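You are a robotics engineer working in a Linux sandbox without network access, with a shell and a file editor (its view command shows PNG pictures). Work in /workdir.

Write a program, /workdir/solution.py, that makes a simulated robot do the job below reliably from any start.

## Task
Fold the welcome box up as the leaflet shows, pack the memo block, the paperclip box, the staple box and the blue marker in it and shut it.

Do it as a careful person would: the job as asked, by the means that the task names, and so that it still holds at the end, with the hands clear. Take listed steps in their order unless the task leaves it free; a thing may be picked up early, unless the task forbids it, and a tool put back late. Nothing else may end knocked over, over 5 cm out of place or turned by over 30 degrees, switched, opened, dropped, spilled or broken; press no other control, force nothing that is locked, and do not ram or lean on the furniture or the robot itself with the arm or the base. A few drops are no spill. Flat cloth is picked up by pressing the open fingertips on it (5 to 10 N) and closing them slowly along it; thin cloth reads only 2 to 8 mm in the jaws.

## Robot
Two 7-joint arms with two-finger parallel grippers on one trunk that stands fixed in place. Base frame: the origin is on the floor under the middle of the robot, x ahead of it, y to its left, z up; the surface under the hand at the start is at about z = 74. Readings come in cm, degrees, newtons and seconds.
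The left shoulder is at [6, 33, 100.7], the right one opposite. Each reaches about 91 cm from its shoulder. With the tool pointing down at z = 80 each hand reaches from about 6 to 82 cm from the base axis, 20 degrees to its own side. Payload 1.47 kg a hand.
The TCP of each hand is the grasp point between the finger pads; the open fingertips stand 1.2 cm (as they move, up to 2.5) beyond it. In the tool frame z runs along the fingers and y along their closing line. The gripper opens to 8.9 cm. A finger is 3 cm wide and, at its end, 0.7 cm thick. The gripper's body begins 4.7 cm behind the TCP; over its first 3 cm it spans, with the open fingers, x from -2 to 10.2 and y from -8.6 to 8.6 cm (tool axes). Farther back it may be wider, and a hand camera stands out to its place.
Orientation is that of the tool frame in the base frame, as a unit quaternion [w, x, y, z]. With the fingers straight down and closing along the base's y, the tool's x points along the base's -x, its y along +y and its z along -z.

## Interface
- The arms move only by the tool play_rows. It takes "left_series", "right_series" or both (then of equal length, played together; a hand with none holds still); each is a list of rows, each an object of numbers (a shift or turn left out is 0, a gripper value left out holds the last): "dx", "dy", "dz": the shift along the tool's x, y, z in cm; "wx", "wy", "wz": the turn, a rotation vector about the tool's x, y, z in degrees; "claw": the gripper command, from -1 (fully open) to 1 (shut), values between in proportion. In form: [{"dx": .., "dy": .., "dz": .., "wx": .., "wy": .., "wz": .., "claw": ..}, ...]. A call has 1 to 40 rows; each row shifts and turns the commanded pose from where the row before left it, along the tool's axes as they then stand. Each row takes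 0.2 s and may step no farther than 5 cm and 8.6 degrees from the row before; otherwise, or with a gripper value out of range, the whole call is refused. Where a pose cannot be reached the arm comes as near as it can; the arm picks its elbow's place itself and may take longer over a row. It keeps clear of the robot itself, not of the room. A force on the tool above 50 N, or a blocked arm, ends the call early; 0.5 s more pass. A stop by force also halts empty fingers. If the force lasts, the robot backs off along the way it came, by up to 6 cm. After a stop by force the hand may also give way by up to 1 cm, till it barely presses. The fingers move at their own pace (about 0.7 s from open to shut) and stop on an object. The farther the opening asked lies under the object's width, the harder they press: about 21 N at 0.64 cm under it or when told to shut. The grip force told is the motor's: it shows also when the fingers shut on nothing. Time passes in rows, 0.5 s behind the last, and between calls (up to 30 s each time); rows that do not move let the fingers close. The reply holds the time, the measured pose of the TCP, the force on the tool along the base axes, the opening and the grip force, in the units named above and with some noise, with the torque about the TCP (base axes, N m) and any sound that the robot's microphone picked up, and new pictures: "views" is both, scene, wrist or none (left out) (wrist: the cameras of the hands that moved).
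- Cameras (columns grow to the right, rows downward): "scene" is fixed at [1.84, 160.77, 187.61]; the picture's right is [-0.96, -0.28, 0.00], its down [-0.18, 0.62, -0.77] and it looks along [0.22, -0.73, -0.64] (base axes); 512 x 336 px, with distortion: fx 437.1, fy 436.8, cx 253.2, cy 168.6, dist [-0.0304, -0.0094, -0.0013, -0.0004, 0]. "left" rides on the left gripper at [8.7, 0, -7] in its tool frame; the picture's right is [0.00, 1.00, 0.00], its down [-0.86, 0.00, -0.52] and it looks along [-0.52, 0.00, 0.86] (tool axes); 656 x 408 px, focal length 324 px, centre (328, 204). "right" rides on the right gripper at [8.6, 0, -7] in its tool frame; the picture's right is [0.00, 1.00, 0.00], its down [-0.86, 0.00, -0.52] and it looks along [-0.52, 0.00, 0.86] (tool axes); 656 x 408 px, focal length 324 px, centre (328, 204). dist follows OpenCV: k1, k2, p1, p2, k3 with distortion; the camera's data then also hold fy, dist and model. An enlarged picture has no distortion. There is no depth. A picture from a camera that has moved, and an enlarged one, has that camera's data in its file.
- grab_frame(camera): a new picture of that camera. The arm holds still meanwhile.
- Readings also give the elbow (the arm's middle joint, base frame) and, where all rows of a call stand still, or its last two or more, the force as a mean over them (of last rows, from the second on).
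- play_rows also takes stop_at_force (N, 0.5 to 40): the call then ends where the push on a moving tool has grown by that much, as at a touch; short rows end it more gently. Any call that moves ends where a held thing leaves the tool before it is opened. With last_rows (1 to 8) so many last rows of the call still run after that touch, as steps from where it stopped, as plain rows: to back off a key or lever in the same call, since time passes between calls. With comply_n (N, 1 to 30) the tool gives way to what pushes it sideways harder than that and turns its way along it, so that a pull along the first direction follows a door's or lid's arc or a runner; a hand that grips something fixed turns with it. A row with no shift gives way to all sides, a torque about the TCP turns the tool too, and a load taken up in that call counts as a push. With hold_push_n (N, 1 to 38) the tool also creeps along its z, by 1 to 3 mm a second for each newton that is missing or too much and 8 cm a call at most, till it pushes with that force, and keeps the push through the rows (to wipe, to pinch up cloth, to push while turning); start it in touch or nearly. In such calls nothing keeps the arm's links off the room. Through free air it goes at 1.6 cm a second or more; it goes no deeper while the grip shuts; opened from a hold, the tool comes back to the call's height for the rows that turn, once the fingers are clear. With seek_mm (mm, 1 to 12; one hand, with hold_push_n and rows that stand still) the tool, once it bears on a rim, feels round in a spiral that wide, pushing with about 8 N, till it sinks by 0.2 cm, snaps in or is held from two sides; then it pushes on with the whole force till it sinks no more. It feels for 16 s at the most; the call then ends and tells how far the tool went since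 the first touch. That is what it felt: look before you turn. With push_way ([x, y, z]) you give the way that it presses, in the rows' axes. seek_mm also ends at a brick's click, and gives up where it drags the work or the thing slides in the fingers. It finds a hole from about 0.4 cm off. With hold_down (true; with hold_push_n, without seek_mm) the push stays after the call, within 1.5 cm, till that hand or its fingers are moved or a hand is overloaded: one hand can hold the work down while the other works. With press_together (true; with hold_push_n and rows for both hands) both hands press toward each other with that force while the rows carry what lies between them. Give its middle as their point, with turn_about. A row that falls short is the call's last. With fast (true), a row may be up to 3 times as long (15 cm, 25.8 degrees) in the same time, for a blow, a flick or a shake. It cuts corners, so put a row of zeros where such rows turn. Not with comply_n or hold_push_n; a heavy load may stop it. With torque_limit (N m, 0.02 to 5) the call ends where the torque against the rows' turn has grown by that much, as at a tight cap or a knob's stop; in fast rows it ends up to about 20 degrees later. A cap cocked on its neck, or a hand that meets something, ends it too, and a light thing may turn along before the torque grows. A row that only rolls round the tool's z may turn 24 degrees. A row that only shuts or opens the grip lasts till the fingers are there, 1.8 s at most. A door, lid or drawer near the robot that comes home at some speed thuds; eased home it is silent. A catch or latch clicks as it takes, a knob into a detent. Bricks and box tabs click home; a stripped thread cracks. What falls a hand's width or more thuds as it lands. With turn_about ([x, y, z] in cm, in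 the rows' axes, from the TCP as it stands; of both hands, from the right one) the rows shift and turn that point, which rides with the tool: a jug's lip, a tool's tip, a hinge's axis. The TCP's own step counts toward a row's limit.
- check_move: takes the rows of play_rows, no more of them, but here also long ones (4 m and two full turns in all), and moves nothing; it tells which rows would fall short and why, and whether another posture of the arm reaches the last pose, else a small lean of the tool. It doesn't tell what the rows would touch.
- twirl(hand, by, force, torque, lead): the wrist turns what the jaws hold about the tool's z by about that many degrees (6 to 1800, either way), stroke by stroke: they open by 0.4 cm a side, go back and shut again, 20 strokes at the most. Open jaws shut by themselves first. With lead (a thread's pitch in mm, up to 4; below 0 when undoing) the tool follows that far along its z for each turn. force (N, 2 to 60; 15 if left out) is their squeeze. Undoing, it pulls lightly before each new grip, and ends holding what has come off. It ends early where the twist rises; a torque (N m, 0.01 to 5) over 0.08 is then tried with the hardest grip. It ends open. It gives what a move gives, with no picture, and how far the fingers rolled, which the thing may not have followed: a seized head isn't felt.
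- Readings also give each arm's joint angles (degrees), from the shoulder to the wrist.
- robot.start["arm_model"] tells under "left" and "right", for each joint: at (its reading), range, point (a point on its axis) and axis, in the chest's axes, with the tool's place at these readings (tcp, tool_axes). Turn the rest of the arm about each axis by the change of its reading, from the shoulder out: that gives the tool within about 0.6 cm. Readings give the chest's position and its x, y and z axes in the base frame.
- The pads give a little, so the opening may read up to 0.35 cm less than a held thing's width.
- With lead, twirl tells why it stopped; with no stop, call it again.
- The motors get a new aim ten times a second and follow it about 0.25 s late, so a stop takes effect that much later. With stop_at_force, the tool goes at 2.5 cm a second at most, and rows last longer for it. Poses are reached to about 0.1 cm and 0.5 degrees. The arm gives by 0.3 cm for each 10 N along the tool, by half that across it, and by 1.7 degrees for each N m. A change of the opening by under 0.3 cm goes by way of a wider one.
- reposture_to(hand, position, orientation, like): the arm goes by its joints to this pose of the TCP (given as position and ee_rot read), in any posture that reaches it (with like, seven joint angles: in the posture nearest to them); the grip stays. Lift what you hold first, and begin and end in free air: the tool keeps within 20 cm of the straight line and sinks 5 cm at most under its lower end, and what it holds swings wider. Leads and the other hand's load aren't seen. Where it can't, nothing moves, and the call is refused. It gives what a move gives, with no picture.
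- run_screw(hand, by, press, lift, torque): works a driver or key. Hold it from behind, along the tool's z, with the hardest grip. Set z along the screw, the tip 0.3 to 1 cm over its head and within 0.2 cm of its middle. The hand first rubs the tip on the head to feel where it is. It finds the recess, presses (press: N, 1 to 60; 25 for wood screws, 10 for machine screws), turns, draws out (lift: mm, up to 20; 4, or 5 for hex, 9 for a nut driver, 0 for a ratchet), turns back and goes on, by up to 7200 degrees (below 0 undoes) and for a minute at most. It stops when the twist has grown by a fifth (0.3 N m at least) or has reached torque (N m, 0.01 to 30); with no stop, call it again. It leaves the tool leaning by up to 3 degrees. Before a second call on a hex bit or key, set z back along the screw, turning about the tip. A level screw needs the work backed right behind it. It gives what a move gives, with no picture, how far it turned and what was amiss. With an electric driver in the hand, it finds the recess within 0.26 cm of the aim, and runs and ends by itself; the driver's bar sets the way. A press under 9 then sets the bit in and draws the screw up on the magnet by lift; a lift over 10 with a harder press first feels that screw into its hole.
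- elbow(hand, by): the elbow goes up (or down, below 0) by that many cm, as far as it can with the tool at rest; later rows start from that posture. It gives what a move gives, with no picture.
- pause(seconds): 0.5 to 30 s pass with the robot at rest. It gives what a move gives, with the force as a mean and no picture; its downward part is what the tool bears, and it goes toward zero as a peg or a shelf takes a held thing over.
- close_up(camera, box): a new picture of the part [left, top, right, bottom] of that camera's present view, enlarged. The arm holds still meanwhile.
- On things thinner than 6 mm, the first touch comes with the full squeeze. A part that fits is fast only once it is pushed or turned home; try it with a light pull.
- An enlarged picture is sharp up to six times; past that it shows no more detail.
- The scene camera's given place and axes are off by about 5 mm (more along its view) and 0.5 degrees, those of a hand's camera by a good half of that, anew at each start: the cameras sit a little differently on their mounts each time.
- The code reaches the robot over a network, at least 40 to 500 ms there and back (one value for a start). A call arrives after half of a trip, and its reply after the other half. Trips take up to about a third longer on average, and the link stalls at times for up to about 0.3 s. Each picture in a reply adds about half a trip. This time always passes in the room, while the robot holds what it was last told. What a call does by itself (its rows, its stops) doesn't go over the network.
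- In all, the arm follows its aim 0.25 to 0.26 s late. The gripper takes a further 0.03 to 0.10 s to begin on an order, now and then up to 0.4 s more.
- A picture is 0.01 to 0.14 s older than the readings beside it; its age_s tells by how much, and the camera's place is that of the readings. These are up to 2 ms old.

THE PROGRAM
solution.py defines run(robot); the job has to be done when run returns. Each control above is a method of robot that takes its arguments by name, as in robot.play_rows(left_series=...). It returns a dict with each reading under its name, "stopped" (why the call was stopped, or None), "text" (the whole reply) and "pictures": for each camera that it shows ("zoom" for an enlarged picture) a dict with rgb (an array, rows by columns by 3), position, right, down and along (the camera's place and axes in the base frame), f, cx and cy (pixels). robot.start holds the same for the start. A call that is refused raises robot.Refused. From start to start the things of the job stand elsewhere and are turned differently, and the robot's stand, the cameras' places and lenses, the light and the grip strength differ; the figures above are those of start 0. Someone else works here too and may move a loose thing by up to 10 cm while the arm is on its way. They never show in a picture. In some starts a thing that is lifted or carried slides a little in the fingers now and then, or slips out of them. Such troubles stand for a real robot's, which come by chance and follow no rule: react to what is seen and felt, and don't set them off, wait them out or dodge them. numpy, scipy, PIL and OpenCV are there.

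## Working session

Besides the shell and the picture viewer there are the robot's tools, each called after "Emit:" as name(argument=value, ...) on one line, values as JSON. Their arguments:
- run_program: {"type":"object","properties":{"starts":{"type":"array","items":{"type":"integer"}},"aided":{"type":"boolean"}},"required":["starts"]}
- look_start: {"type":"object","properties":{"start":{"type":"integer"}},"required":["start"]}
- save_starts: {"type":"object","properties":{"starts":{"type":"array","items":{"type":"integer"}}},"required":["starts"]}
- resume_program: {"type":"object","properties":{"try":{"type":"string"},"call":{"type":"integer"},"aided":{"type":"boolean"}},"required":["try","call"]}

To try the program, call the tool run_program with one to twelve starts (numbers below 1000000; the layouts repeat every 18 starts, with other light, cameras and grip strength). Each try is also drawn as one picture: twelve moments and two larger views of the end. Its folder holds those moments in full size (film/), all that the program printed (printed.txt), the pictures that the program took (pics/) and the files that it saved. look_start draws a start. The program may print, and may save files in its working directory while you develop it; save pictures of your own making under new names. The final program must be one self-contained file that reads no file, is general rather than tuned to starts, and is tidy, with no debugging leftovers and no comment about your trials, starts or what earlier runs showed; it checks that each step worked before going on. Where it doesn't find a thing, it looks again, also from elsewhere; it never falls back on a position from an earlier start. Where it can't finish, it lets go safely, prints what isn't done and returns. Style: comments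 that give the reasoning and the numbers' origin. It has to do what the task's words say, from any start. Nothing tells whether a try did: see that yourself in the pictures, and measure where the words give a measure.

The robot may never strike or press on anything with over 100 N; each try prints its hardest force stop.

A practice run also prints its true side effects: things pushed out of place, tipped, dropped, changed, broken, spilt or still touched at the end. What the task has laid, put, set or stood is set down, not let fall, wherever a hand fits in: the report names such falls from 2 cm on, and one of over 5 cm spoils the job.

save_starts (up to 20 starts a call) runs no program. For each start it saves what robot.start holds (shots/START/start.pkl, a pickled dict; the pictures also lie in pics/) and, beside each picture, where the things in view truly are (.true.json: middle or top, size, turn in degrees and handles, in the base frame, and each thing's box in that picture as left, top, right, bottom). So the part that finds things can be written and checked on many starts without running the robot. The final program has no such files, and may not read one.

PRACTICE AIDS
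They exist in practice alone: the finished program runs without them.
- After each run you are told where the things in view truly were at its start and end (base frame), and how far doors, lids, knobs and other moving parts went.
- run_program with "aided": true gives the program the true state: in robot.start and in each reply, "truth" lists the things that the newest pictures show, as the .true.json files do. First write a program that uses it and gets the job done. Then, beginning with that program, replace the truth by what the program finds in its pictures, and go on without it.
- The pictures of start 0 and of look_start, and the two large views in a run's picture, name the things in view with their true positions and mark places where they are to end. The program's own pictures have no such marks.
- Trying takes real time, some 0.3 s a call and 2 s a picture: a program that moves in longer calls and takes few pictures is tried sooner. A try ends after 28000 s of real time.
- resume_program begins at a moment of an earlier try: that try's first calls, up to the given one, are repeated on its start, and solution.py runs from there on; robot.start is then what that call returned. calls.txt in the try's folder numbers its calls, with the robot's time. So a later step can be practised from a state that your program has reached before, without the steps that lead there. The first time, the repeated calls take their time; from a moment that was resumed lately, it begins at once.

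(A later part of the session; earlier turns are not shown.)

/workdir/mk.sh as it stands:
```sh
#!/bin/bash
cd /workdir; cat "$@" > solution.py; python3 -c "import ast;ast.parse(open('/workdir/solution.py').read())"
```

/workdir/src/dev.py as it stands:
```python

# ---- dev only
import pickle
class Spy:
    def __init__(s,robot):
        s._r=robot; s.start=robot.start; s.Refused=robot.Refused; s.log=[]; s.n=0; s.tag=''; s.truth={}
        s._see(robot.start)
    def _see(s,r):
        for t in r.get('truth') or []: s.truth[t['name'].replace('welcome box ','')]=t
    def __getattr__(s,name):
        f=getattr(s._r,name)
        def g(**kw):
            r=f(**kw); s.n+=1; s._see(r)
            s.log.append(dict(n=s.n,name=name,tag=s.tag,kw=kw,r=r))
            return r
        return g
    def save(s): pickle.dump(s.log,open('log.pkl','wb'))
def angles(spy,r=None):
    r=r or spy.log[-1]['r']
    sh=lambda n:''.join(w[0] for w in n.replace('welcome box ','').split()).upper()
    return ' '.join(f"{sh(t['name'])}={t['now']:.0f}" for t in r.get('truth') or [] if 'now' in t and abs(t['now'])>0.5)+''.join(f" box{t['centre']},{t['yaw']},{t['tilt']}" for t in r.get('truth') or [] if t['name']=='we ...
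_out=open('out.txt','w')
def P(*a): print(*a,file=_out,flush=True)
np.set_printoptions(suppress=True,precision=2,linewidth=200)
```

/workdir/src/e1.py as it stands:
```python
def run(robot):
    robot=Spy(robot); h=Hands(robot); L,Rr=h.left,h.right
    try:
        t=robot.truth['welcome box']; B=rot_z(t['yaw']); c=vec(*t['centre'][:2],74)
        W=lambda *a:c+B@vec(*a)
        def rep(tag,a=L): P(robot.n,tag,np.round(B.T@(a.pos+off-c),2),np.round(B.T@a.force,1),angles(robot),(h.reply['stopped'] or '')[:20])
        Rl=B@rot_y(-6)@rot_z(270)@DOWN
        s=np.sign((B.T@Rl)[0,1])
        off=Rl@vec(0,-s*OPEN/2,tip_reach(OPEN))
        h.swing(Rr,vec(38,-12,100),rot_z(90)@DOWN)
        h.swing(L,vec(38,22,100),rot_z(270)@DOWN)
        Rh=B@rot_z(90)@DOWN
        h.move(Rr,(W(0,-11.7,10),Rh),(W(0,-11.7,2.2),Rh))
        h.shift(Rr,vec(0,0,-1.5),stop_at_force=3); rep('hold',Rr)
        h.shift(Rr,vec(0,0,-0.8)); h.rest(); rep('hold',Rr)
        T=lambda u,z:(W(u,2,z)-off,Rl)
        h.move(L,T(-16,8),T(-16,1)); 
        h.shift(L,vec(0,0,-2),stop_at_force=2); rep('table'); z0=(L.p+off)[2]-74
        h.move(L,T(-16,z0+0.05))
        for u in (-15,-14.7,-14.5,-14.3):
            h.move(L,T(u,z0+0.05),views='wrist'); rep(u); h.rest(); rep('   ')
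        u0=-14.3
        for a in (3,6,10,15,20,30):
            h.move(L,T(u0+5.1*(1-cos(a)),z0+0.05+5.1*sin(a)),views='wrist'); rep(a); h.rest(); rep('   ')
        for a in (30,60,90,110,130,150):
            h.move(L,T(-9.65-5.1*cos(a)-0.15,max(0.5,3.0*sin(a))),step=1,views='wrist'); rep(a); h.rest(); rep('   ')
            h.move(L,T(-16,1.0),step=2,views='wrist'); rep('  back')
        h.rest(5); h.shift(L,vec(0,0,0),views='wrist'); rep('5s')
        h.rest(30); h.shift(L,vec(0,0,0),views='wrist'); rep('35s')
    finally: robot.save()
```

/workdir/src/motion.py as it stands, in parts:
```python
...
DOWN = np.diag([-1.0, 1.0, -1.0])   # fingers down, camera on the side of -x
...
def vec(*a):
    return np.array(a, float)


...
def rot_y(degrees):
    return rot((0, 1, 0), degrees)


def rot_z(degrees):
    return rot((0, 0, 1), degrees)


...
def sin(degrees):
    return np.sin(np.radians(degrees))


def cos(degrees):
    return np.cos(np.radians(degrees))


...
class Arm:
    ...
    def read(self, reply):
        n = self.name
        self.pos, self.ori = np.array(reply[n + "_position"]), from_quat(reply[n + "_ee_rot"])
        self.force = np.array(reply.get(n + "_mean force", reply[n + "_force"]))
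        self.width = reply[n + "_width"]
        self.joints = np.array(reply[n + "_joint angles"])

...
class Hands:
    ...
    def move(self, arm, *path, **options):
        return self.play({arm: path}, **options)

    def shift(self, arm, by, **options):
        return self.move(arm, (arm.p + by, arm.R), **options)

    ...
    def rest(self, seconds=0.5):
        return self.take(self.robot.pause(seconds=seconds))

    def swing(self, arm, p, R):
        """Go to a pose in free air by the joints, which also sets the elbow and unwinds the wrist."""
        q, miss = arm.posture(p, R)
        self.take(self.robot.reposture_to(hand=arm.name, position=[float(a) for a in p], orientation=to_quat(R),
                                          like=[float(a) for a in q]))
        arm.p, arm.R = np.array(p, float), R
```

Emit:
run_program(starts=[6], aided=true)

```text
start 6: the program ran to its end; ended at 102 s after 51 calls; force stops 0; side effects: pack front is still touched; picture: runs/006_start6/film.png
truly, at the start (base frame, cm): welcome box middle [45.5, 6.1, 74.1], turned 15.0 degrees; memo block middle [51.8, -34.4, 75.3], turned -83.0 degrees; welcome box inside top [45.5, 6.2, 74.3], turned 15.0 degrees; paperclip box middle [54.1, -24.9, 75.4], turned -167.0 degrees; staple box middle [46.7, -26.6, 75.3], turned -174.0 degrees; blue marker middle [53.6, -43.0, 75.3], turned 102.0 degrees; blue marker cap middle [48.9, -43.9, 75.3], turned 102.0 degrees; welcome box front wall middle [48.6, -5.3, 74.1], turned to -0.0 degrees (shut 90.0, open 0.0); welcome box wall top middle [49.3, -8.0, 74.1], turned to -0.0 degrees (shut 90.0, open 0.0); welcome box inner wall middle [50.0, -10.8, 74.1], turned to -0.0 degrees (shut 90.0, open 0.0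); welcome box left front ear middle [36.8, -8.4, 74.1], turned to -0.0 degrees (shut 90.0, open 0.0); welcome box left side middle [33.7, 2.9, 74.1], turned to 0.0 degrees (shut 90.0, open 0.0); welcome box right front ear middle [60.4, -2.1, 74.1], turned to -0.0 degrees (shut 90.0, open 0.0); stationery tray middle [51.7, -33.9, 74.7], turned -171.0 degrees; blue plug middle [58.3, -52.8, 74.6], turned 0.0 degrees; welcome box right side middle [57.3, 9.2, 74.1], turned to 0.0 degrees (shut 90.0, open 0.0)
truly, at the end (base frame, cm): welcome box middle [46.0, 6.2, 74.1], turned 15.0 degrees; memo block middle [51.8, -34.4, 75.3], turned -83.0 degrees; welcome box inside top [46.0, 6.4, 74.3], turned 15.0 degrees; paperclip box middle [54.1, -24.9, 75.4], turned -167.0 degrees; staple box middle [46.7, -26.6, 75.3], turned -174.0 degrees; blue marker middle [53.6, -43.0, 75.3], turned 102.0 degrees; welcome box front wall middle [49.0, -5.2, 74.1], turned to -0.0 degrees (shut 90.0, open 0.0); welcome box left side middle [34.2, 3.1, 74.2], turned to 0.4 degrees (shut 90.0, open 0.0); welcome box wall top middle [49.7, -7.9, 74.1], turned to 0.1 degrees (shut 90.0, open 0.0); welcome box inner wall middle [50.4, -10.7, 74.2], turned to -0.0 degrees (shut 90.0, open 0.0); welcome box left back ear middle [31.2, 14.4, 74.2], turned to -0.0 degrees (shut 90.0, open 0.0); welcome box left front ear middle [37.2, -8.3, 74.2], turned to -0.0 degrees (shut 90.0, open 0.0); welcome box right front ear middle [60.8, -2.1, 74.1], turned to 0.0 degrees (shut 90.0, open 0.0); welcome box back wall middle [43.0, 17.5, 74.1], turned to -0.0 degrees (shut 90.0, open 0.0); welcome box right side middle [57.8, 9.3, 74.1], turned to 0.0 degrees (shut 90.0, open 0.0); welcome box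 left lid wing middle [29.3, 25.9, 74.1], turned to -0.0 degrees (shut 90.0, open 0.0)
truly, parts that move: welcome box front wall turns from 90 (shut) to 0 (open) degrees: -0 at the start, -0 to -0 on the way, -0 at the end; welcome box wall top turns from 90 (shut) to 0 (open) degrees: -0 at the start, -0 to 0.2 on the way, 0.1 at the end; welcome box inner wall turns from 90 (shut) to 0 (open) degrees: -0 at the start, -0 to -0 on the way, -0 at the end; welcome box left front ear turns from 90 (shut) to 0 (open) degrees: -0 at the start, -0 to -0 on the way, -0 at the end; welcome box left side turns from 90 (shut) to 0 (open) degrees: 0 at the start, 0 to 0.4 on the way, 0.4 at the end; welcome box right front ear turns from 90 (shut) to 0 (open) degrees: -0 at the start, -0 to -0 on the way, 0 at the end; welcome box right side turns from 90 (shut) to 0 (open) degrees: 0 at the start, 0 to 0 on the way, 0 at the end; welcome box back wall turns from 90 (shut) to 0 (open) degrees: -0 at the start, -0 to -0 on the way, -0 at the end
```

```bash
cd /workdir; cat $(ls -d runs/* | tail -1)/out.txt
```

```text
4 hold [ -4.5  -11.72  -0.17] [ 0.5 -0.5  0.1]  box[45.6, 6.1, 74.2],15.0,0 stopped in row 1 (ri
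6 hold [ -4.34 -11.72  -0.25] [-5.3 -1.  15.2]  box[45.6, 6.1, 74.2],15.0,0 
8 table [-15.83   1.89   0.03] [0.2 0.8 2.1]  box[45.6, 6.1, 74.2],15.0,0 stopped in row 1 (le
10 -15 [-14.9    2.03   0.05] [ 0.3 -0.3 -0.1]  box[45.6, 6.1, 74.2],15.0,0 
11     [-14.9    2.02   0.06] [-0.  -0.1  0.1]  box[45.6, 6.1, 74.2],15.0,0 
12 -14.7 [-14.71   2.     0.04] [-1.5  0.2  2. ]  box[45.6, 6.1, 74.2],15.0,0 
13     [-14.69   2.01   0.03] [-1.5  0.5  3.3]  box[45.6, 6.1, 74.2],15.0,0 
14 -14.5 [-14.51   2.07   0.02] [-1.7 -0.7  1.1]  box[45.7, 6.1, 74.2],15.0,0 
15     [-14.51   2.07   0.03] [-1.4  0.4  1. ]  box[45.7, 6.1, 74.2],15.0,0 
16 -14.3 [-14.24   2.03   0.04] [-1.3  1.1  1. ]  box[46.0, 6.2, 74.2],15.0,0 
17     [-14.24   2.03   0.04] [-1.   0.6  0.4]  box[46.0, 6.2, 74.2],15.0,0 
18 3 [-14.2    2.     0.27] [-0.2 -0.6 -0.1]  box[46.0, 6.2, 74.2],15.0,0 
19     [-14.22   2.03   0.24] [-0.2  0.1 -0.2]  box[46.0, 6.2, 74.2],15.0,0 
20 6 [-14.22   2.06   0.49] [-0.3  0.2 -0.2]  box[46.0, 6.2, 74.2],15.0,0 
21     [-14.21   2.06   0.49] [ 0.2 -0.1  0.4]  box[46.0, 6.2, 74.2],15.0,0 
22 10 [-14.11   2.07   0.84] [-0.3  0.6  0.3]  box[46.0, 6.2, 74.2],15.0,0 
23     [-14.11   2.06   0.84] [ 0.4 -0.  -0. ]  box[46.0, 6.2, 74.2],15.0,0 
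24 15 [-14.12   2.08   1.34] [-0.5  0.7 -0.8]  box[46.0, 6.2, 74.2],15.0,0 
25     [-14.11   2.07   1.32] [ 0.   0.  -0.1]  box[46.0, 6.2, 74.1],15.0,0 
26 20 [-13.99   2.13   1.74] [-0.1 -0.2 -0.8]  box[46.0, 6.2, 74.1],15.0,0 
27     [-13.99   2.14   1.73] [-0.2 -0.1  0. ]  box[46.0, 6.2, 74.1],15.0,0 
28 30 [-13.69   2.04   2.58] [-0.3  0.5 -0.7]  box[46.0, 6.2, 74.1],15.0,0 
29     [-13.72   2.07   2.61] [ 0.  -0.2  0.3]  box[46.0, 6.2, 74.1],15.0,0 
30 30 [-14.24   1.92   1.51] [ 0.6 -0.6 -0.7]  box[46.0, 6.2, 74.1],15.0,0 
31     [-14.24   1.93   1.5 ] [-0.   0.   0.2]  box[46.0, 6.2, 74.1],15.0,0 
32   back [-16.01   2.05   1.05] [-0.8  0.4  0.5]  box[46.0, 6.2, 74.1],15.0,0 
33 60 [-12.21   2.03   2.56] [-0.3  0.1  0.5]  box[46.0, 6.2, 74.1],15.0,0 
34     [-12.23   2.02   2.55] [ 0.  -0.3 -0.1]  box[46.0, 6.2, 74.1],15.0,0 
35   back [-15.89   1.97   1.03] [-0.2  1.  -0.1]  box[46.0, 6.2, 74.1],15.0,0 
36 90 [-9.74  2.06  2.91] [ 0.5  0.6 -0.2]  box[46.0, 6.2, 74.1],15.0,0 
37     [-9.77  2.03  2.93] [ 0.2 -0.2  0.1]  box[46.0, 6.2, 74.1],15.0,0 
38   back [-15.93   2.15   0.94] [0.1 0.5 0.5]  box[46.0, 6.2, 74.1],15.0,0 
39 110 [-7.99  2.09  2.74] [-0.8  0.1 -0.4]  box[46.0, 6.2, 74.1],15.0,0 
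40     [-7.99  2.11  2.75] [-0.   0.  -0.1]  box[46.0, 6.2, 74.1],15.0,0 
41   back [-15.91   2.07   0.87] [ 1.2 -0.1  0.3]  box[46.0, 6.2, 74.1],15.0,0 
42 130 [-6.34  1.99  2.19] [ 0.6 -0.2  0.4]  box[46.0, 6.2, 74.1],15.0,0 
43     [-6.37  1.99  2.19] [-0.2  0.1 -0. ]  box[46.0, 6.2, 74.1],15.0,0 
44   back [-15.98   2.12   0.91] [-0.2 -0.6 -0.3]  box[46.0, 6.2, 74.1],15.0,0 
45 150 [-5.37  2.02  1.32] [0.1 0.6 0.5]  box[46.0, 6.2, 74.1],15.0,0 
46     [-5.36  2.    1.34] [-0.   0.2 -0. ]  box[46.0, 6.2, 74.1],15.0,0 
47   back [-15.99   2.1    0.81] [-0.3  0.2  0.2]  box[46.0, 6.2, 74.1],15.0,0 
49 5s [-15.95   2.09   0.8 ] [ 0.3  0.3 -0.3]  box[46.0, 6.2, 74.1],15.0,0 
51 35s [-15.95   2.09   0.8 ] [ 0.2 -0.  -0.4]  box[46.0, 6.2, 74.1],15.0,0 
```

```bash
cd /workdir; python3 - <<'E'
s=open('src/e1.py').read()
s=s.replace("h.swing(Rr,vec(38,-12,100),rot_z(90)@DOWN)","h.swing(Rr,vec(48,-8,100),rot_z(180)@DOWN)")
s=s.replace("Rh=B@rot_z(90)@DOWN","Rh=B@rot_y(8)@rot_z(180)@DOWN")
s=s.replace("(W(0,-11.7,10),Rh),(W(0,-11.7,2.2),Rh)","(W(7,-3,10),Rh),(W(7,-3,2.4),Rh)")
s=s.replace("h.rest(); rep('hold',Rr)","h.rest(); rep('hold',Rr); P(h.reply['right_ft_torque'])")
s=s.replace("W(u,2,z)","W(u,-1,z)").replace("(-15,-14.7,-14.5,-14.3)","(-15,-14.7,-14.5,-14.3)").replace("z0+0.05","z0+0.08")
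open('src/e1.py','w').write(s)
E
./mk.sh src/motion.py src/dev.py src/e1.py
```

```text
(no output)
```

Emit:
run_program(starts=[6], aided=true)

```text
start 6: the program crashed; ended at 0 s after 1 calls; force stops 0; side effects: none; picture: runs/007_start6/film.png
truly, at the start (base frame, cm): welcome box middle [45.5, 6.1, 74.1], turned 15.0 degrees; memo block middle [51.8, -34.4, 75.3], turned -83.0 degrees; welcome box inside top [45.5, 6.2, 74.3], turned 15.0 degrees; paperclip box middle [54.1, -24.9, 75.4], turned -167.0 degrees; staple box middle [46.7, -26.6, 75.3], turned -174.0 degrees; blue marker middle [53.6, -43.0, 75.3], turned 102.0 degrees; blue marker cap middle [48.9, -43.9, 75.3], turned 102.0 degrees; welcome box front wall middle [48.6, -5.3, 74.1], turned to -0.0 degrees (shut 90.0, open 0.0); welcome box wall top middle [49.3, -8.0, 74.1], turned to -0.0 degrees (shut 90.0, open 0.0); welcome box inner wall middle [50.0, -10.8, 74.1], turned to -0.0 degrees (shut 90.0, open 0.0); welcome box left front ear middle [36.8, -8.4, 74.1], turned to -0.0 degrees (shut 90.0, open 0.0); welcome box left side middle [33.7, 2.9, 74.1], turned to 0.0 degrees (shut 90.0, open 0.0); welcome box right front ear middle [60.4, -2.1, 74.1], turned to -0.0 degrees (shut 90.0, open 0.0); stationery tray middle [51.7, -33.9, 74.7], turned -171.0 degrees; blue plug middle [58.3, -52.8, 74.6], turned 0.0 degrees; welcome box right side middle [57.3, 9.2, 74.1], turned to 0.0 degrees (shut 90.0, open 0.0)
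truly, at the end (base frame, cm): welcome box middle [45.5, 6.1, 74.1], turned 15.0 degrees; memo block middle [51.8, -34.4, 75.3], turned -83.0 degrees; welcome box inside top [45.5, 6.2, 74.3], turned 15.0 degrees; paperclip box middle [54.1, -24.9, 75.4], turned -167.0 degrees; staple box middle [46.7, -26.6, 75.3], turned -174.0 degrees; blue marker middle [53.6, -43.0, 75.3], turned 102.0 degrees; blue marker cap middle [48.9, -43.9, 75.3], turned 102.0 degrees; welcome box front wall middle [48.6, -5.3, 74.1], turned to -0.0 degrees (shut 90.0, open 0.0); welcome box wall top middle [49.3, -8.0, 74.1], turned to -0.0 degrees (shut 90.0, open 0.0); welcome box inner wall middle [50.0, -10.8, 74.1], turned to -0.0 degrees (shut 90.0, open 0.0); welcome box left front ear middle [36.8, -8.4, 74.1], turned to -0.0 degrees (shut 90.0, open 0.0); welcome box left side middle [33.7, 2.9, 74.1], turned to 0.0 degrees (shut 90.0, open 0.0); welcome box right front ear middle [60.4, -2.1, 74.1], turned to -0.0 degrees (shut 90.0, open 0.0); stationery tray middle [51.7, -33.9, 74.7], turned -171.0 degrees; blue plug middle [58.3, -52.8, 74.6], turned 0.0 degrees; welcome box right side middle [57.3, 9.2, 74.1], turned to 0.0 degrees (shut 90.0, open 0.0)
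truly, parts that move: welcome box front wall turns from 90 (shut) to 0 (open) degrees: -0 at the start, -0 to -0 on the way, -0 at the end; welcome box wall top turns from 90 (shut) to 0 (open) degrees: -0 at the start, -0 to -0 on the way, -0 at the end; welcome box inner wall turns from 90 (shut) to 0 (open) degrees: -0 at the start, -0 to -0 on the way, -0 at the end; welcome box left front ear turns from 90 (shut) to 0 (open) degrees: -0 at the start, -0 to -0 on the way, -0 at the end; welcome box left side turns from 90 (shut) to 0 (open) degrees: 0 at the start, 0 to 0 on the way, 0 at the end; welcome box right front ear turns from 90 (shut) to 0 (open) degrees: -0 at the start, -0 to -0 on the way, -0 at the end; welcome box right side turns from 90 (shut) to 0 (open) degrees: 0 at the start, 0 to 0 on the way, 0 at the end
Traceback (most recent call last):
  File "solution.py", line 286, in run
    h.swing(Rr,vec(48,-8,100),rot_z(180)@DOWN)
    ~~~~~~~^^^^^^^^^^^^^^^^^^^^^^^^^^^^^^^^^^^
  File "solution.py", line 250, in swing
    self.take(self.robot.reposture_to(hand=arm.name, position=[float(a) for a in p], orientation=to_quat(R),
              ~~~~~~~~~~~~~~~~~~~~~~~^^^^^^^^^^^^^^^^^^^^^^^^^^^^^^^^^^^^^^^^^^^^^^^^^^^^^^^^^^^^^^^^^^^^^^^
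  File "solution.py", line 265, in g
    r=f(**kw); s.n+=1; s._see(r)
Refused: it found no way there; nothing moved
```

```bash
cd /workdir; cat $(ls -d runs/* | tail -1)/out.txt
```

```text
(no output)
```

```bash
cd /workdir; python3 - <<'E'
s=open('src/e1.py').read()
a="        h.swing(Rr,vec(48,-8,100),rot_z(180)@DOWN)\n"; b="        h.swing(L,vec(38,22,100),rot_z(270)@DOWN)\n"
s=s.replace(a+b,b+a.replace('-8','-12'))
open('src/e1.py','w').write(s)
E
./mk.sh src/motion.py src/dev.py src/e1.py
```

```text
(no output)
```

Emit:
run_program(starts=[6], aided=true)

```text
start 6: the program ran to its end; ended at 105 s after 51 calls; force stops 0; side effects: pack is still touched; picture: runs/008_start6/film.png
truly, at the start (base frame, cm): welcome box middle [45.5, 6.1, 74.1], turned 15.0 degrees; memo block middle [51.8, -34.4, 75.3], turned -83.0 degrees; welcome box inside top [45.5, 6.2, 74.3], turned 15.0 degrees; paperclip box middle [54.1, -24.9, 75.4], turned -167.0 degrees; staple box middle [46.7, -26.6, 75.3], turned -174.0 degrees; blue marker middle [53.6, -43.0, 75.3], turned 102.0 degrees; blue marker cap middle [48.9, -43.9, 75.3], turned 102.0 degrees; welcome box front wall middle [48.6, -5.3, 74.1], turned to -0.0 degrees (shut 90.0, open 0.0); welcome box wall top middle [49.3, -8.0, 74.1], turned to -0.0 degrees (shut 90.0, open 0.0); welcome box inner wall middle [50.0, -10.8, 74.1], turned to -0.0 degrees (shut 90.0, open 0.0); welcome box left front ear middle [36.8, -8.4, 74.1], turned to -0.0 degrees (shut 90.0, open 0.0); welcome box left side middle [33.7, 2.9, 74.1], turned to 0.0 degrees (shut 90.0, open 0.0); welcome box right front ear middle [60.4, -2.1, 74.1], turned to -0.0 degrees (shut 90.0, open 0.0); stationery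 tray middle [51.7, -33.9, 74.7], turned -171.0 degrees; blue plug middle [58.3, -52.8, 74.6], turned 0.0 degrees; welcome box right side middle [57.3, 9.2, 74.1], turned to 0.0 degrees (shut 90.0, open 0.0)
truly, at the end (base frame, cm): welcome box middle [45.8, 6.3, 74.1], turned 15.0 degrees; memo block middle [51.8, -34.4, 75.3], turned -83.0 degrees; welcome box inside top [45.7, 6.5, 74.3], turned 15.0 degrees; paperclip box middle [54.1, -24.9, 75.4], turned -167.0 degrees; staple box middle [46.7, -26.6, 75.3], turned -174.0 degrees; blue marker middle [53.6, -43.0, 75.3], turned 102.0 degrees; welcome box left side middle [34.0, 3.1, 74.1], turned to 0.0 degrees (shut 90.0, open 0.0); welcome box right side middle [57.5, 9.5, 74.2], turned to 0.0 degrees (shut 90.0, open 0.0); welcome box right front ear middle [60.6, -1.8, 74.2], turned to 0.0 degrees (shut 90.0, open 0.0); welcome box front wall middle [48.8, -5.0, 74.2], turned to 0.0 degrees (shut 90.0, open 0.0); welcome box left front ear middle [37.1, -8.2, 74.2], turned to 0.0 degrees (shut 90.0, open 0.0); welcome box wall top middle [49.6, -7.8, 74.2], turned to -0.0 degrees (shut 90.0, open 0.0); welcome box right back ear middle [54.5, 20.8, 74.2], turned to 0.0 degrees (shut 90.0, open 0.0); welcome box inner wall middle [50.3, -10.5, 74.2], turned to -0.0 degrees (shut 90.0, open 0.0); welcome box back wall middle [42.7, 17.6, 74.1], turned to 0.0 degrees (shut 90.0, open 0.0); welcome box leaflet middle [74.7, -1.5, 87.3], turned -87.0 degrees
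truly, parts that move: welcome box front wall turns from 90 (shut) to 0 (open) degrees: -0 at the start, -0 to -0 on the way, 0 at the end; welcome box wall top turns from 90 (shut) to 0 (open) degrees: -0 at the start, -0 to -0 on the way, -0 at the end; welcome box inner wall turns from 90 (shut) to 0 (open) degrees: -0 at the start, -0 to -0 on the way, -0 at the end; welcome box left front ear turns from 90 (shut) to 0 (open) degrees: -0 at the start, -0 to -0 on the way, 0 at the end; welcome box left side turns from 90 (shut) to 0 (open) degrees: 0 at the start, 0 to 0 on the way, 0 at the end; welcome box right front ear turns from 90 (shut) to 0 (open) degrees: -0 at the start, -0 to -0 on the way, 0 at the end; welcome box right side turns from 90 (shut) to 0 (open) degrees: 0 at the start, 0 to 0 on the way, 0 at the end; welcome box lid turns from 90 (shut) to 0 (open) degrees: 0 at the start, 0 to 0 on the way, 0 at the end
```

```bash
cd /workdir; cat $(ls -d runs/* | tail -1)/out.txt
```

```text
4 hold [ 2.56 -3.02  0.03] [0.1 0.4 0.1]  box[45.6, 6.1, 74.1],15.0,0 stopped in row 1 (ri
6 hold [ 2.74 -2.95 -0.03] [-4.9 -1.2 12.5]  box[45.8, 6.2, 74.1],15.0,0 
[-0.11, -0.13, -0.01]
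8 table [-15.91  -0.93   0.01] [0.4 0.6 1.9]  box[45.8, 6.2, 74.1],15.0,0 stopped in row 1 (le
10 -15 [-15.14  -0.89   0.1 ] [-0.3 -0.5 -0.3]  box[45.8, 6.2, 74.1],15.0,0 
11     [-15.13  -0.88   0.1 ] [-0.1  0.1 -0. ]  box[45.8, 6.2, 74.1],15.0,0 
12 -14.7 [-14.88  -0.9    0.01] [ 0.4 -0.2  0.2]  box[45.8, 6.2, 74.1],15.0,0 
13     [-14.89  -0.89   0.02] [ 0.3  0.2 -0.1]  box[45.8, 6.2, 74.1],15.0,0 
14 -14.5 [-14.71  -0.99   0.04] [-0.3  0.6 -0.1]  box[45.8, 6.2, 74.1],15.0,0 
15     [-14.73  -0.98   0.03] [ 0.2 -0.1 -0.1]  box[45.8, 6.2, 74.1],15.0,0 
16 -14.3 [-14.46  -0.92   0.04] [-0.1 -0.2  0.2]  box[45.8, 6.2, 74.1],15.0,0 
17     [-14.47  -0.93   0.04] [ 0.3 -0.2 -0. ]  box[45.8, 6.2, 74.1],15.0,0 
18 3 [-14.45  -0.91   0.33] [-0.5  0.3  0.7]  box[45.8, 6.2, 74.1],15.0,0 
19     [-14.44  -0.94   0.34] [ 0.2  0.1 -0.2]  box[45.8, 6.2, 74.1],15.0,0 
20 6 [-14.46  -0.91   0.57] [ 0.1 -0.3  0.4]  box[45.8, 6.2, 74.1],15.0,0 
21     [-14.45  -0.93   0.58] [ 0.  -0.4  0.1]  box[45.8, 6.2, 74.1],15.0,0 
22 10 [-14.38  -0.99   0.99] [-0.9 -0.1 -0.2]  box[45.8, 6.2, 74.1],15.0,0 
23     [-14.39  -0.98   0.95] [-0.1  0.2 -0.1]  box[45.8, 6.2, 74.1],15.0,0 
24 15 [-14.29  -1.     1.4 ] [ 0.3  0.3 -0.1]  box[45.8, 6.2, 74.1],15.0,0 
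25     [-14.29  -0.99   1.38] [0.2 0.1 0.1]  box[45.8, 6.2, 74.1],15.0,0 
26 20 [-14.22  -0.84   1.82] [-0.1 -0.2 -0.7]  box[45.8, 6.2, 74.1],15.0,0 
27     [-14.18  -0.85   1.85] [ 0.   0.  -0.1]  box[45.8, 6.2, 74.1],15.0,0 
28 30 [-13.86  -0.89   2.7 ] [-0.6  1.  -0.8]  box[45.8, 6.2, 74.1],15.0,0 
29     [-13.88  -0.9    2.69] [ 0.1 -0.   0.3]  box[45.8, 6.2, 74.1],15.0,0 
30 30 [-14.45  -1.06   1.54] [ 0.6 -0.6 -0.7]  box[45.8, 6.2, 74.1],15.0,0 
31     [-14.45  -1.07   1.56] [-0.   0.   0.2]  box[45.8, 6.2, 74.1],15.0,0 
32   back [-16.2   -0.93   1.14] [-0.7  0.5  0.5]  box[45.8, 6.2, 74.1],15.0,0 
33 60 [-12.45  -0.94   2.58] [-0.3  0.1  0.5]  box[45.8, 6.2, 74.1],15.0,0 
34     [-12.48  -0.95   2.58] [ 0.  -0.3 -0.1]  box[45.8, 6.2, 74.1],15.0,0 
35   back [-16.13  -1.06   1.15] [-0.2  0.9  0. ]  box[45.8, 6.2, 74.1],15.0,0 
36 90 [-9.99 -0.93  2.96] [ 0.5  0.6 -0.2]  box[45.8, 6.2, 74.1],15.0,0 
37     [-10.02  -0.94   2.97] [ 0.2 -0.2  0.1]  box[45.8, 6.2, 74.1],15.0,0 
38   back [-16.18  -0.79   0.98] [-0.  -0.1  0.9]  box[45.8, 6.2, 74.1],15.0,0 
39 110 [-8.22 -0.82  2.74] [-1.4  1.9 -0.7]  box[45.8, 6.2, 74.2],15.0,0 
40     [-8.25 -0.87  2.75] [-0.4  2.2 -0.5]  box[45.8, 6.2, 74.2],15.0,0 
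41   back [-16.14  -0.97   0.98] [ 0.2 -0.1 -0.1]  box[45.8, 6.2, 74.1],15.0,0 
42 130 [-7.15 -0.89  2.06] [-1.3  1.4  0.4]  box[45.7, 6.3, 74.1],15.0,0 
43     [-7.15 -0.91  2.06] [-1.5  2.5  0.1]  box[45.7, 6.3, 74.1],15.0,0 
44   back [-16.82  -0.85   0.96] [0.4 0.2 0.6]  box[45.7, 6.3, 74.1],15.0,0 
45 150 [-8.07 -1.18  1.2 ] [-16.3   0.6   1.8]  box[45.7, 6.3, 74.1],15.0,0 
46     [-8.07 -1.17  1.2 ] [-16.8   0.7   1.9]  box[45.7, 6.3, 74.1],15.0,0 
47   back [-17.68  -0.87   0.79] [-0.4  0.1  0.1]  box[45.8, 6.3, 74.1],15.0,0 
49 5s [-17.69  -0.88   0.81] [ 0.   0.4 -0.2]  box[45.8, 6.3, 74.1],15.0,0 
51 35s [-17.69  -0.88   0.81] [0.3 0.  0.2]  box[45.8, 6.3, 74.1],15.0,0 
```

```bash
cd /workdir; python3 - <<'E'
s=open('src/e1.py').read()
i=s.index("        for u in (-15,"); j=s.index("        for a in (30,60")
s=s[:i]+'''        u0=-14.6
        for k in range(12):
            u0+=0.1; h.move(L,T(u0,z0+0.08),T(u0,z0+0.08),T(u0,z0+0.08),T(u0,z0+0.08)); rep(u0)
            if (B.T@L.force)[0]<-3.5: break
        for a in (2,4,6,10,15,20,30):
            h.move(L,T(u0+5.1*(1-cos(a)),z0+0.08+5.1*sin(a)),views='wrist'); rep(a); h.rest(); rep('   ')
'''+s[j:]
s=s.replace("W(u,-1,z)","W(u,2,z)").replace("W(7,-3,","W(8.5,-4,").replace("rot_y(8)","rot_y(12)").replace("2.4),Rh","2.6),Rh").replace("(30,60,90,110,130,150)","(30,60,90,110,130)")
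open('src/e1.py','w').write(s)
E
./mk.sh src/motion.py src/dev.py src/e1.py
```

```text
(no output)
```

Emit:
run_program(starts=[6], aided=true)

```text
start 6: the program ran to its end; ended at 108 s after 54 calls; force stops 0; side effects: pack is still touched; picture: runs/009_start6/film.png
truly, at the start (base frame, cm): welcome box middle [45.5, 6.1, 74.1], turned 15.0 degrees; memo block middle [51.8, -34.4, 75.3], turned -83.0 degrees; welcome box inside top [45.5, 6.2, 74.3], turned 15.0 degrees; paperclip box middle [54.1, -24.9, 75.4], turned -167.0 degrees; staple box middle [46.7, -26.6, 75.3], turned -174.0 degrees; blue marker middle [53.6, -43.0, 75.3], turned 102.0 degrees; blue marker cap middle [48.9, -43.9, 75.3], turned 102.0 degrees; welcome box front wall middle [48.6, -5.3, 74.1], turned to -0.0 degrees (shut 90.0, open 0.0); welcome box wall top middle [49.3, -8.0, 74.1], turned to -0.0 degrees (shut 90.0, open 0.0); welcome box inner wall middle [50.0, -10.8, 74.1], turned to -0.0 degrees (shut 90.0, open 0.0); welcome box left front ear middle [36.8, -8.4, 74.1], turned to -0.0 degrees (shut 90.0, open 0.0); welcome box left side middle [33.7, 2.9, 74.1], turned to 0.0 degrees (shut 90.0, open 0.0); welcome box right front ear middle [60.4, -2.1, 74.1], turned to -0.0 degrees (shut 90.0, open 0.0); stationery tray middle [51.7, -33.9, 74.7], turned -171.0 degrees; blue plug middle [58.3, -52.8, 74.6], turned 0.0 degrees; welcome box right side middle [57.3, 9.2, 74.1], turned to 0.0 degrees (shut 90.0, open 0.0)
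truly, at the end (base frame, cm): welcome box middle [46.4, 6.4, 74.1], turned 15.0 degrees; memo block middle [51.8, -34.4, 75.3], turned -83.0 degrees; welcome box inside top [46.3, 6.6, 74.3], turned 15.0 degrees; paperclip box middle [54.1, -24.9, 75.4], turned -167.0 degrees; staple box middle [46.7, -26.6, 75.3], turned -174.0 degrees; blue marker middle [53.6, -43.0, 75.3], turned 102.0 degrees; welcome box left side middle [34.6, 3.2, 74.1], turned to -0.0 degrees (shut 90.0, open 0.0); welcome box right side middle [58.2, 9.6, 74.2], turned to 0.0 degrees (shut 90.0, open 0.0); welcome box right front ear middle [61.2, -1.7, 74.2], turned to 0.0 degrees (shut 90.0, open 0.0); welcome box left back ear middle [31.5, 14.5, 74.2], turned to 0.1 degrees (shut 90.0, open 0.0); welcome box front wall middle [49.5, -4.9, 74.1], turned to 0.0 degrees (shut 90.0, open 0.0); welcome box wall top middle [50.2, -7.7, 74.2], turned to -0.0 degrees (shut 90.0, open 0.0); welcome box left front ear middle [37.7, -8.1, 74.2], turned to 0.0 degrees (shut 90.0, open 0.0); welcome box inner wall middle [51.0, -10.4, 74.2], turned to -0.0 degrees (shut 90.0, open 0.0); welcome box back wall middle [43.3, 17.7, 74.1], turned to 0.0 degrees (shut 90.0, open 0.0); welcome box right back ear middle [55.1, 20.9, 74.2], turned to 0.0 degrees (shut 90.0, open 0.0)
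truly, parts that move: welcome box front wall turns from 90 (shut) to 0 (open) degrees: -0 at the start, -0 to -0 on the way, 0 at the end; welcome box wall top turns from 90 (shut) to 0 (open) degrees: -0 at the start, -0 to -0 on the way, -0 at the end; welcome box inner wall turns from 90 (shut) to 0 (open) degrees: -0 at the start, -0 to -0 on the way, -0 at the end; welcome box left front ear turns from 90 (shut) to 0 (open) degrees: -0 at the start, -0 to 0.1 on the way, 0 at the end; welcome box left side turns from 90 (shut) to 0 (open) degrees: 0 at the start, -0.1 to 0 on the way, -0 at the end; welcome box right front ear turns from 90 (shut) to 0 (open) degrees: -0 at the start, -0 to -0 on the way, 0 at the end; welcome box right side turns from 90 (shut) to 0 (open) degrees: 0 at the start, 0 to 0 on the way, 0 at the end; welcome box back wall turns from 90 (shut) to 0 (open) degrees: -0 at the start, -0 to -0 on the way, 0 at the end
```

```bash
cd /workdir; cat $(ls -d runs/* | tail -1)/out.txt
```

```text
4 hold [ 4.01 -4.01  0.12] [-0.2  0.1  0.2]  box[45.6, 6.1, 74.1],15.0,0 stopped in row 1 (ri
6 hold [ 4.23 -3.91  0.03] [-4.7 -1.1 12. ]  box[45.7, 6.2, 74.2],15.0,0 
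[-0.06, -0.1, 0.01]
8 table [-15.78   1.92   0.04] [0.3 0.5 1.9]  box[45.8, 6.2, 74.1],15.0,0 stopped in row 1 (le
10 -14.5 [-14.41   1.93   0.04] [-0.4  0.   0.1]  box[45.8, 6.2, 74.1],15.0,0 
11 -14.4 [-14.33   1.95   0.07] [-1.2 -0.2  0.1]  box[45.9, 6.2, 74.1],15.0,0 
12 -14.3 [-14.27   1.98   0.05] [-1.   0.2  0.5]  box[45.9, 6.3, 74.1],15.0,0 
13 -14.200000000000001 [-14.22   2.01   0.06] [-1.5 -0.1  0.3]  box[46.0, 6.3, 74.1],15.0,0 
14 -14.100000000000001 [-14.03   2.06   0.08] [-1.3  0.1  0.4]  box[46.1, 6.3, 74.1],15.0,0 
15 -14.000000000000002 [-13.93   1.97   0.08] [-1.  -0.1  0.3]  box[46.2, 6.3, 74.2],15.0,0 
16 -13.900000000000002 [-13.9    1.97   0.08] [-1.5  0.1  0.1]  box[46.3, 6.4, 74.2],15.0,0 
17 -13.800000000000002 [-13.74   1.98   0.15] [-1.6  0.8  4. ]  box[46.3, 6.4, 74.1],15.0,0 
18 -13.700000000000003 [-13.71   1.98   0.24] [-2.1 -0.   3.6]  box[46.3, 6.4, 74.1],15.0,0 
19 -13.600000000000003 [-13.68   1.96   0.25] [-2.   1.4  4.6]  box[46.3, 6.4, 74.2],15.0,0 
20 -13.500000000000004 [-13.6    1.95   0.23] [-3.3  1.1  6.2]  box[46.4, 6.4, 74.1],15.0,0 
21 -13.400000000000004 [-13.48   1.87   0.24] [-2.1  0.5  4.1]  box[46.4, 6.4, 74.2],15.0,0 
22 2 [-13.41   1.91   0.29] [-1.3  0.5  1.4]  box[46.4, 6.4, 74.2],15.0,0 
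23     [-13.4    1.91   0.29] [-0.6 -0.1  1.6]  box[46.4, 6.4, 74.2],15.0,0 
24 4 [-13.41   1.95   0.46] [0.2 0.1 0. ]  box[46.4, 6.4, 74.2],15.0,0 
25     [-13.42   1.94   0.46] [ 0.3 -0.2  0. ]  box[46.4, 6.4, 74.2],15.0,0 
26 6 [-13.29   1.94   0.65] [-0.1  0.4  0. ]  box[46.4, 6.4, 74.2],15.0,0 
27     [-13.3    1.96   0.63] [ 0.2 -0.3  0.1]  box[46.4, 6.4, 74.2],15.0,0 
28 10 [-13.31   1.96   0.95] [0.4 0.4 0.3]  box[46.4, 6.4, 74.2],15.0,0 
29     [-13.31   1.94   0.96] [-0.2 -0.2 -0.3]  box[46.4, 6.4, 74.2],15.0,0 
30 15 [-13.2    1.97   1.36] [-0.1 -0.5 -0.1]  box[46.4, 6.4, 74.2],15.0,0 
31     [-13.21   1.96   1.34] [ 0.3 -0.   0.4]  box[46.4, 6.4, 74.2],15.0,0 
32 20 [-13.06   1.91   1.8 ] [0.1 0.5 0.4]  box[46.4, 6.4, 74.2],15.0,0 
33     [-13.08   1.93   1.77] [-0.3 -0.   0. ]  box[46.4, 6.4, 74.2],15.0,0 
34 30 [-12.69   1.97   2.61] [ 0.7 -0.2 -0.1]  box[46.4, 6.4, 74.2],15.0,0 
35     [-12.68   1.99   2.59] [ 0.2 -0.1 -0.4]  box[46.4, 6.4, 74.2],15.0,0 
36 30 [-14.23   2.     1.47] [ 0.1 -0.   0.9]  box[46.4, 6.4, 74.2],15.0,0 
37     [-14.21   1.98   1.49] [ 0.2  0.1 -0.1]  box[46.4, 6.4, 74.2],15.0,0 
38   back [-15.94   2.05   0.95] [-0.4  0.3 -0.8]  box[46.4, 6.4, 74.2],15.0,0 
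39 60 [-12.31   1.92   2.61] [-0.1 -0.2  0.5]  box[46.4, 6.4, 74.2],15.0,0 
40     [-12.34   1.94   2.58] [ 0.2 -0.3 -0.2]  box[46.4, 6.4, 74.2],15.0,0 
41   back [-15.96   1.95   0.96] [-0.4 -0.1  0.8]  box[46.4, 6.4, 74.2],15.0,0 
42 90 [-9.79  2.08  2.92] [-0.3 -0.6  0.2]  box[46.4, 6.4, 74.2],15.0,0 
43     [-9.82  2.06  2.93] [ 0.1 -0.1  0.1]  box[46.4, 6.4, 74.2],15.0,0 
44   back [-16.05   1.99   0.89] [-0.3  0.5  0. ]  box[46.4, 6.4, 74.2],15.0,0 
45 110 [-8.01  1.88  2.67] [-0.   0.7 -0.1]  box[46.4, 6.4, 74.2],15.0,0 
46     [-7.97  1.9   2.68] [ 0.1 -0.4  0.1]  box[46.4, 6.4, 74.2],15.0,0 
47   back [-15.79   2.1    0.83] [ 0.5 -0.4 -0.5]  box[46.4, 6.4, 74.2],15.0,0 
48 130 [-6.4   2.14  2.18] [ 0.   0.1 -0.7]  box[46.4, 6.4, 74.2],15.0,0 
49     [-6.43  2.11  2.2 ] [ 0.1 -0.2 -0.1]  box[46.4, 6.4, 74.2],15.0,0 
50   back [-15.81   2.04   0.93] [-0.1  0.8  0.2]  box[46.4, 6.4, 74.2],15.0,0 
52 5s [-15.81   2.05   0.92] [0.3 0.  0.2]  box[46.4, 6.4, 74.2],15.0,0 
54 35s [-15.81   2.05   0.92] [-0.2  0.2  0.2]  box[46.4, 6.4, 74.1],15.0,0 
```

```bash
cd /workdir; python3 - <<'E'
import pickle
log=pickle.load(open('runs/009_start6/log.pkl','rb'))
for l in log[2:26]: r=l['r'];print(l['n'],r['t'],r['right_position'],r['right_ee_rot'],r.get('right_mean force',r['right_force']),r['right_ft_torque'],r['right_width'])
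E
```

```text
3 11.0 [54.51, 4.36, 76.56] [0.015, 0.986, 0.128, -0.103] [0.4, -0.4, 0.2] [-0.03, 0.0, -0.02] 8.88
4 12.3 [54.56, 4.38, 75.81] [0.014, 0.986, 0.128, -0.102] [-0.2, 0.1, 0.2] [0.05, -0.02, 0.0] 8.88
5 13.1 [54.75, 4.52, 75.72] [0.014, 0.987, 0.127, -0.098] [-4.6, -2.8, 12.2] [-0.05, -0.07, 0.01] 8.93
6 14.2 [54.75, 4.53, 75.72] [0.014, 0.987, 0.127, -0.097] [-4.26, -2.3, 12.05] [-0.06, -0.1, 0.01] 8.93
7 16.3 [54.77, 4.54, 75.72] [0.014, 0.987, 0.127, -0.097] [-3.9, -2.4, 11.2] [-0.03, -0.09, -0.03] 8.93
8 17.6 [54.79, 4.53, 75.77] [0.012, 0.987, 0.127, -0.097] [0.0, -1.3, 1.7] [0.04, 0.01, -0.01] 8.88
9 18.4 [54.79, 4.53, 75.76] [0.012, 0.987, 0.127, -0.097] [1.1, 0.2, 1.9] [0.03, -0.02, 0.02] 8.88
10 19.8 [54.76, 4.55, 75.76] [0.013, 0.987, 0.128, -0.098] [-0.34, -0.66, 1.62] [0.03, -0.01, 0.03] 8.88
11 21.2 [54.79, 4.55, 75.76] [0.012, 0.987, 0.127, -0.097] [0.38, 0.1, 0.95] [0.08, -0.01, 0.01] 8.88
12 22.6 [54.79, 4.54, 75.76] [0.012, 0.987, 0.127, -0.097] [0.57, 0.33, 1.58] [0.02, 0.0, 0.04] 8.88
13 23.9 [54.79, 4.55, 75.76] [0.012, 0.987, 0.127, -0.097] [0.53, -0.02, 1.35] [0.04, -0.02, -0.06] 8.88
14 25.3 [54.79, 4.55, 75.76] [0.012, 0.987, 0.127, -0.097] [0.26, 0.34, 1.06] [0.06, 0.02, -0.04] 8.88
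15 26.7 [54.8, 4.54, 75.76] [0.012, 0.987, 0.127, -0.097] [0.66, -0.31, 0.86] [0.04, -0.02, -0.01] 8.88
16 28.1 [54.79, 4.55, 75.76] [0.012, 0.987, 0.127, -0.097] [0.89, 0.48, 1.1] [0.04, 0.0, -0.01] 8.88
17 29.4 [54.78, 4.54, 75.76] [0.012, 0.987, 0.127, -0.097] [0.51, 0.4, 1.03] [0.01, -0.01, -0.06] 8.88
18 30.8 [54.78, 4.54, 75.77] [0.012, 0.987, 0.127, -0.097] [0.52, 0.02, 1.41] [0.02, -0.03, 0.0] 8.88
19 32.2 [54.78, 4.54, 75.77] [0.012, 0.987, 0.127, -0.097] [0.49, -0.07, 1.44] [0.01, -0.02, -0.01] 8.88
20 33.6 [54.78, 4.54, 75.77] [0.012, 0.987, 0.127, -0.097] [0.56, 0.23, 1.19] [0.09, -0.03, -0.04] 8.88
21 35.0 [54.78, 4.54, 75.77] [0.012, 0.987, 0.127, -0.097] [0.59, 0.12, 1.23] [0.02, -0.01, -0.04] 8.88
22 35.7 [54.78, 4.54, 75.76] [0.012, 0.987, 0.127, -0.097] [0.5, 1.0, 1.5] [0.04, 0.02, -0.02] 8.88
23 36.9 [54.78, 4.54, 75.76] [0.012, 0.987, 0.127, -0.097] [0.25, -0.03, 1.03] [0.04, -0.01, 0.02] 8.88
24 37.6 [54.78, 4.54, 75.76] [0.012, 0.987, 0.127, -0.097] [-0.4, -0.2, 2.0] [0.03, 0.01, -0.02] 8.88
25 38.8 [54.78, 4.54, 75.76] [0.012, 0.987, 0.127, -0.097] [0.23, -0.18, 1.55] [0.03, -0.03, 0.0] 8.88
26 39.5 [54.78, 4.54, 75.76] [0.012, 0.987, 0.127, -0.097] [-0.3, -0.7, 1.6] [0.05, 0.0, 0.01] 8.88
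```

```bash
cd /workdir; python3 - <<'E'
s=open('src/e1.py').read()
s=s.replace("h.shift(Rr,vec(0,0,-0.8)); h.rest();","h.move(Rr,*[(Rr.p,Rr.R)]*10,hold_push_n=15,hold_down=True);")
s=s.replace("angles(robot),(h","np.round(B.T@Rr.force,1),angles(robot),(h")
open('src/e1.py','w').write(s)
E
./mk.sh src/motion.py src/dev.py src/e1.py
```

```text
(no output)
```

Emit:
run_program(starts=[6], aided=true)

```text
start 6: the program ran to its end; ended at 100 s after 46 calls; force stops 0; side effects: pack is still touched; picture: runs/010_start6/film.png
truly, at the start (base frame, cm): welcome box middle [45.5, 6.1, 74.1], turned 15.0 degrees; memo block middle [51.8, -34.4, 75.3], turned -83.0 degrees; welcome box inside top [45.5, 6.2, 74.3], turned 15.0 degrees; paperclip box middle [54.1, -24.9, 75.4], turned -167.0 degrees; staple box middle [46.7, -26.6, 75.3], turned -174.0 degrees; blue marker middle [53.6, -43.0, 75.3], turned 102.0 degrees; blue marker cap middle [48.9, -43.9, 75.3], turned 102.0 degrees; welcome box front wall middle [48.6, -5.3, 74.1], turned to -0.0 degrees (shut 90.0, open 0.0); welcome box wall top middle [49.3, -8.0, 74.1], turned to -0.0 degrees (shut 90.0, open 0.0); welcome box inner wall middle [50.0, -10.8, 74.1], turned to -0.0 degrees (shut 90.0, open 0.0); welcome box left front ear middle [36.8, -8.4, 74.1], turned to -0.0 degrees (shut 90.0, open 0.0); welcome box left side middle [33.7, 2.9, 74.1], turned to 0.0 degrees (shut 90.0, open 0.0); welcome box right front ear middle [60.4, -2.1, 74.1], turned to -0.0 degrees (shut 90.0, open 0.0); stationery tray middle [51.7, -33.9, 74.7], turned -171.0 degrees; blue plug middle [58.3, -52.8, 74.6], turned 0.0 degrees; welcome box right side middle [57.3, 9.2, 74.1],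 turned to 0.0 degrees (shut 90.0, open 0.0)
truly, at the end (base frame, cm): welcome box middle [45.9, 6.3, 74.2], turned 15.0 degrees; memo block middle [51.8, -34.4, 75.3], turned -83.0 degrees; welcome box inside top [45.8, 6.4, 74.3], turned 15.0 degrees; paperclip box middle [54.1, -24.9, 75.4], turned -167.0 degrees; staple box middle [46.7, -26.6, 75.3], turned -174.0 degrees; blue marker middle [53.6, -43.0, 75.3], turned 102.0 degrees; welcome box left side middle [34.1, 3.1, 74.2], turned to 0.9 degrees (shut 90.0, open 0.0); welcome box right side middle [57.7, 9.4, 74.2], turned to 1.0 degrees (shut 90.0, open 0.0); welcome box right front ear middle [60.7, -2.0, 74.2], turned to 0.0 degrees (shut 90.0, open 0.0); welcome box left back ear middle [31.1, 14.4, 74.2], turned to -0.1 degrees (shut 90.0, open 0.0); welcome box front wall middle [48.9, -5.1, 74.2], turned to 0.3 degrees (shut 90.0, open 0.0); welcome box wall top middle [49.6, -7.9, 74.2], turned to -0.0 degrees (shut 90.0, open 0.0); welcome box left front ear middle [37.1, -8.2, 74.2], turned to -0.1 degrees (shut 90.0, open 0.0); welcome box inner wall middle [50.3, -10.6, 74.2], turned to -0.0 degrees (shut 90.0, open 0.0); welcome box back wall middle [42.9, 17.6, 74.2], turned to 0.1 degrees (shut 90.0, open 0.0); welcome box right back ear middle [54.7, 20.7, 74.2], turned to 0.0 degrees (shut 90.0, open 0.0)
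truly, parts that move: welcome box front wall turns from 90 (shut) to 0 (open) degrees: -0 at the start, -0 to 0.5 on the way, 0.3 at the end; welcome box wall top turns from 90 (shut) to 0 (open) degrees: -0 at the start, -0 to -0 on the way, -0 at the end; welcome box inner wall turns from 90 (shut) to 0 (open) degrees: -0 at the start, -0 to -0 on the way, -0 at the end; welcome box left front ear turns from 90 (shut) to 0 (open) degrees: -0 at the start, -0.1 to -0 on the way, -0.1 at the end; welcome box left side turns from 90 (shut) to 0 (open) degrees: 0 at the start, 0 to 3 on the way, 0.9 at the end; welcome box right front ear turns from 90 (shut) to 0 (open) degrees: -0 at the start, -0 to 0.1 on the way, 0 at the end; welcome box right side turns from 90 (shut) to 0 (open) degrees: 0 at the start, 0 to 5 on the way, 1 at the end; welcome box lid turns from 90 (shut) to 0 (open) degrees: 0 at the start, 0 to 0 on the way, 0 at the end
```

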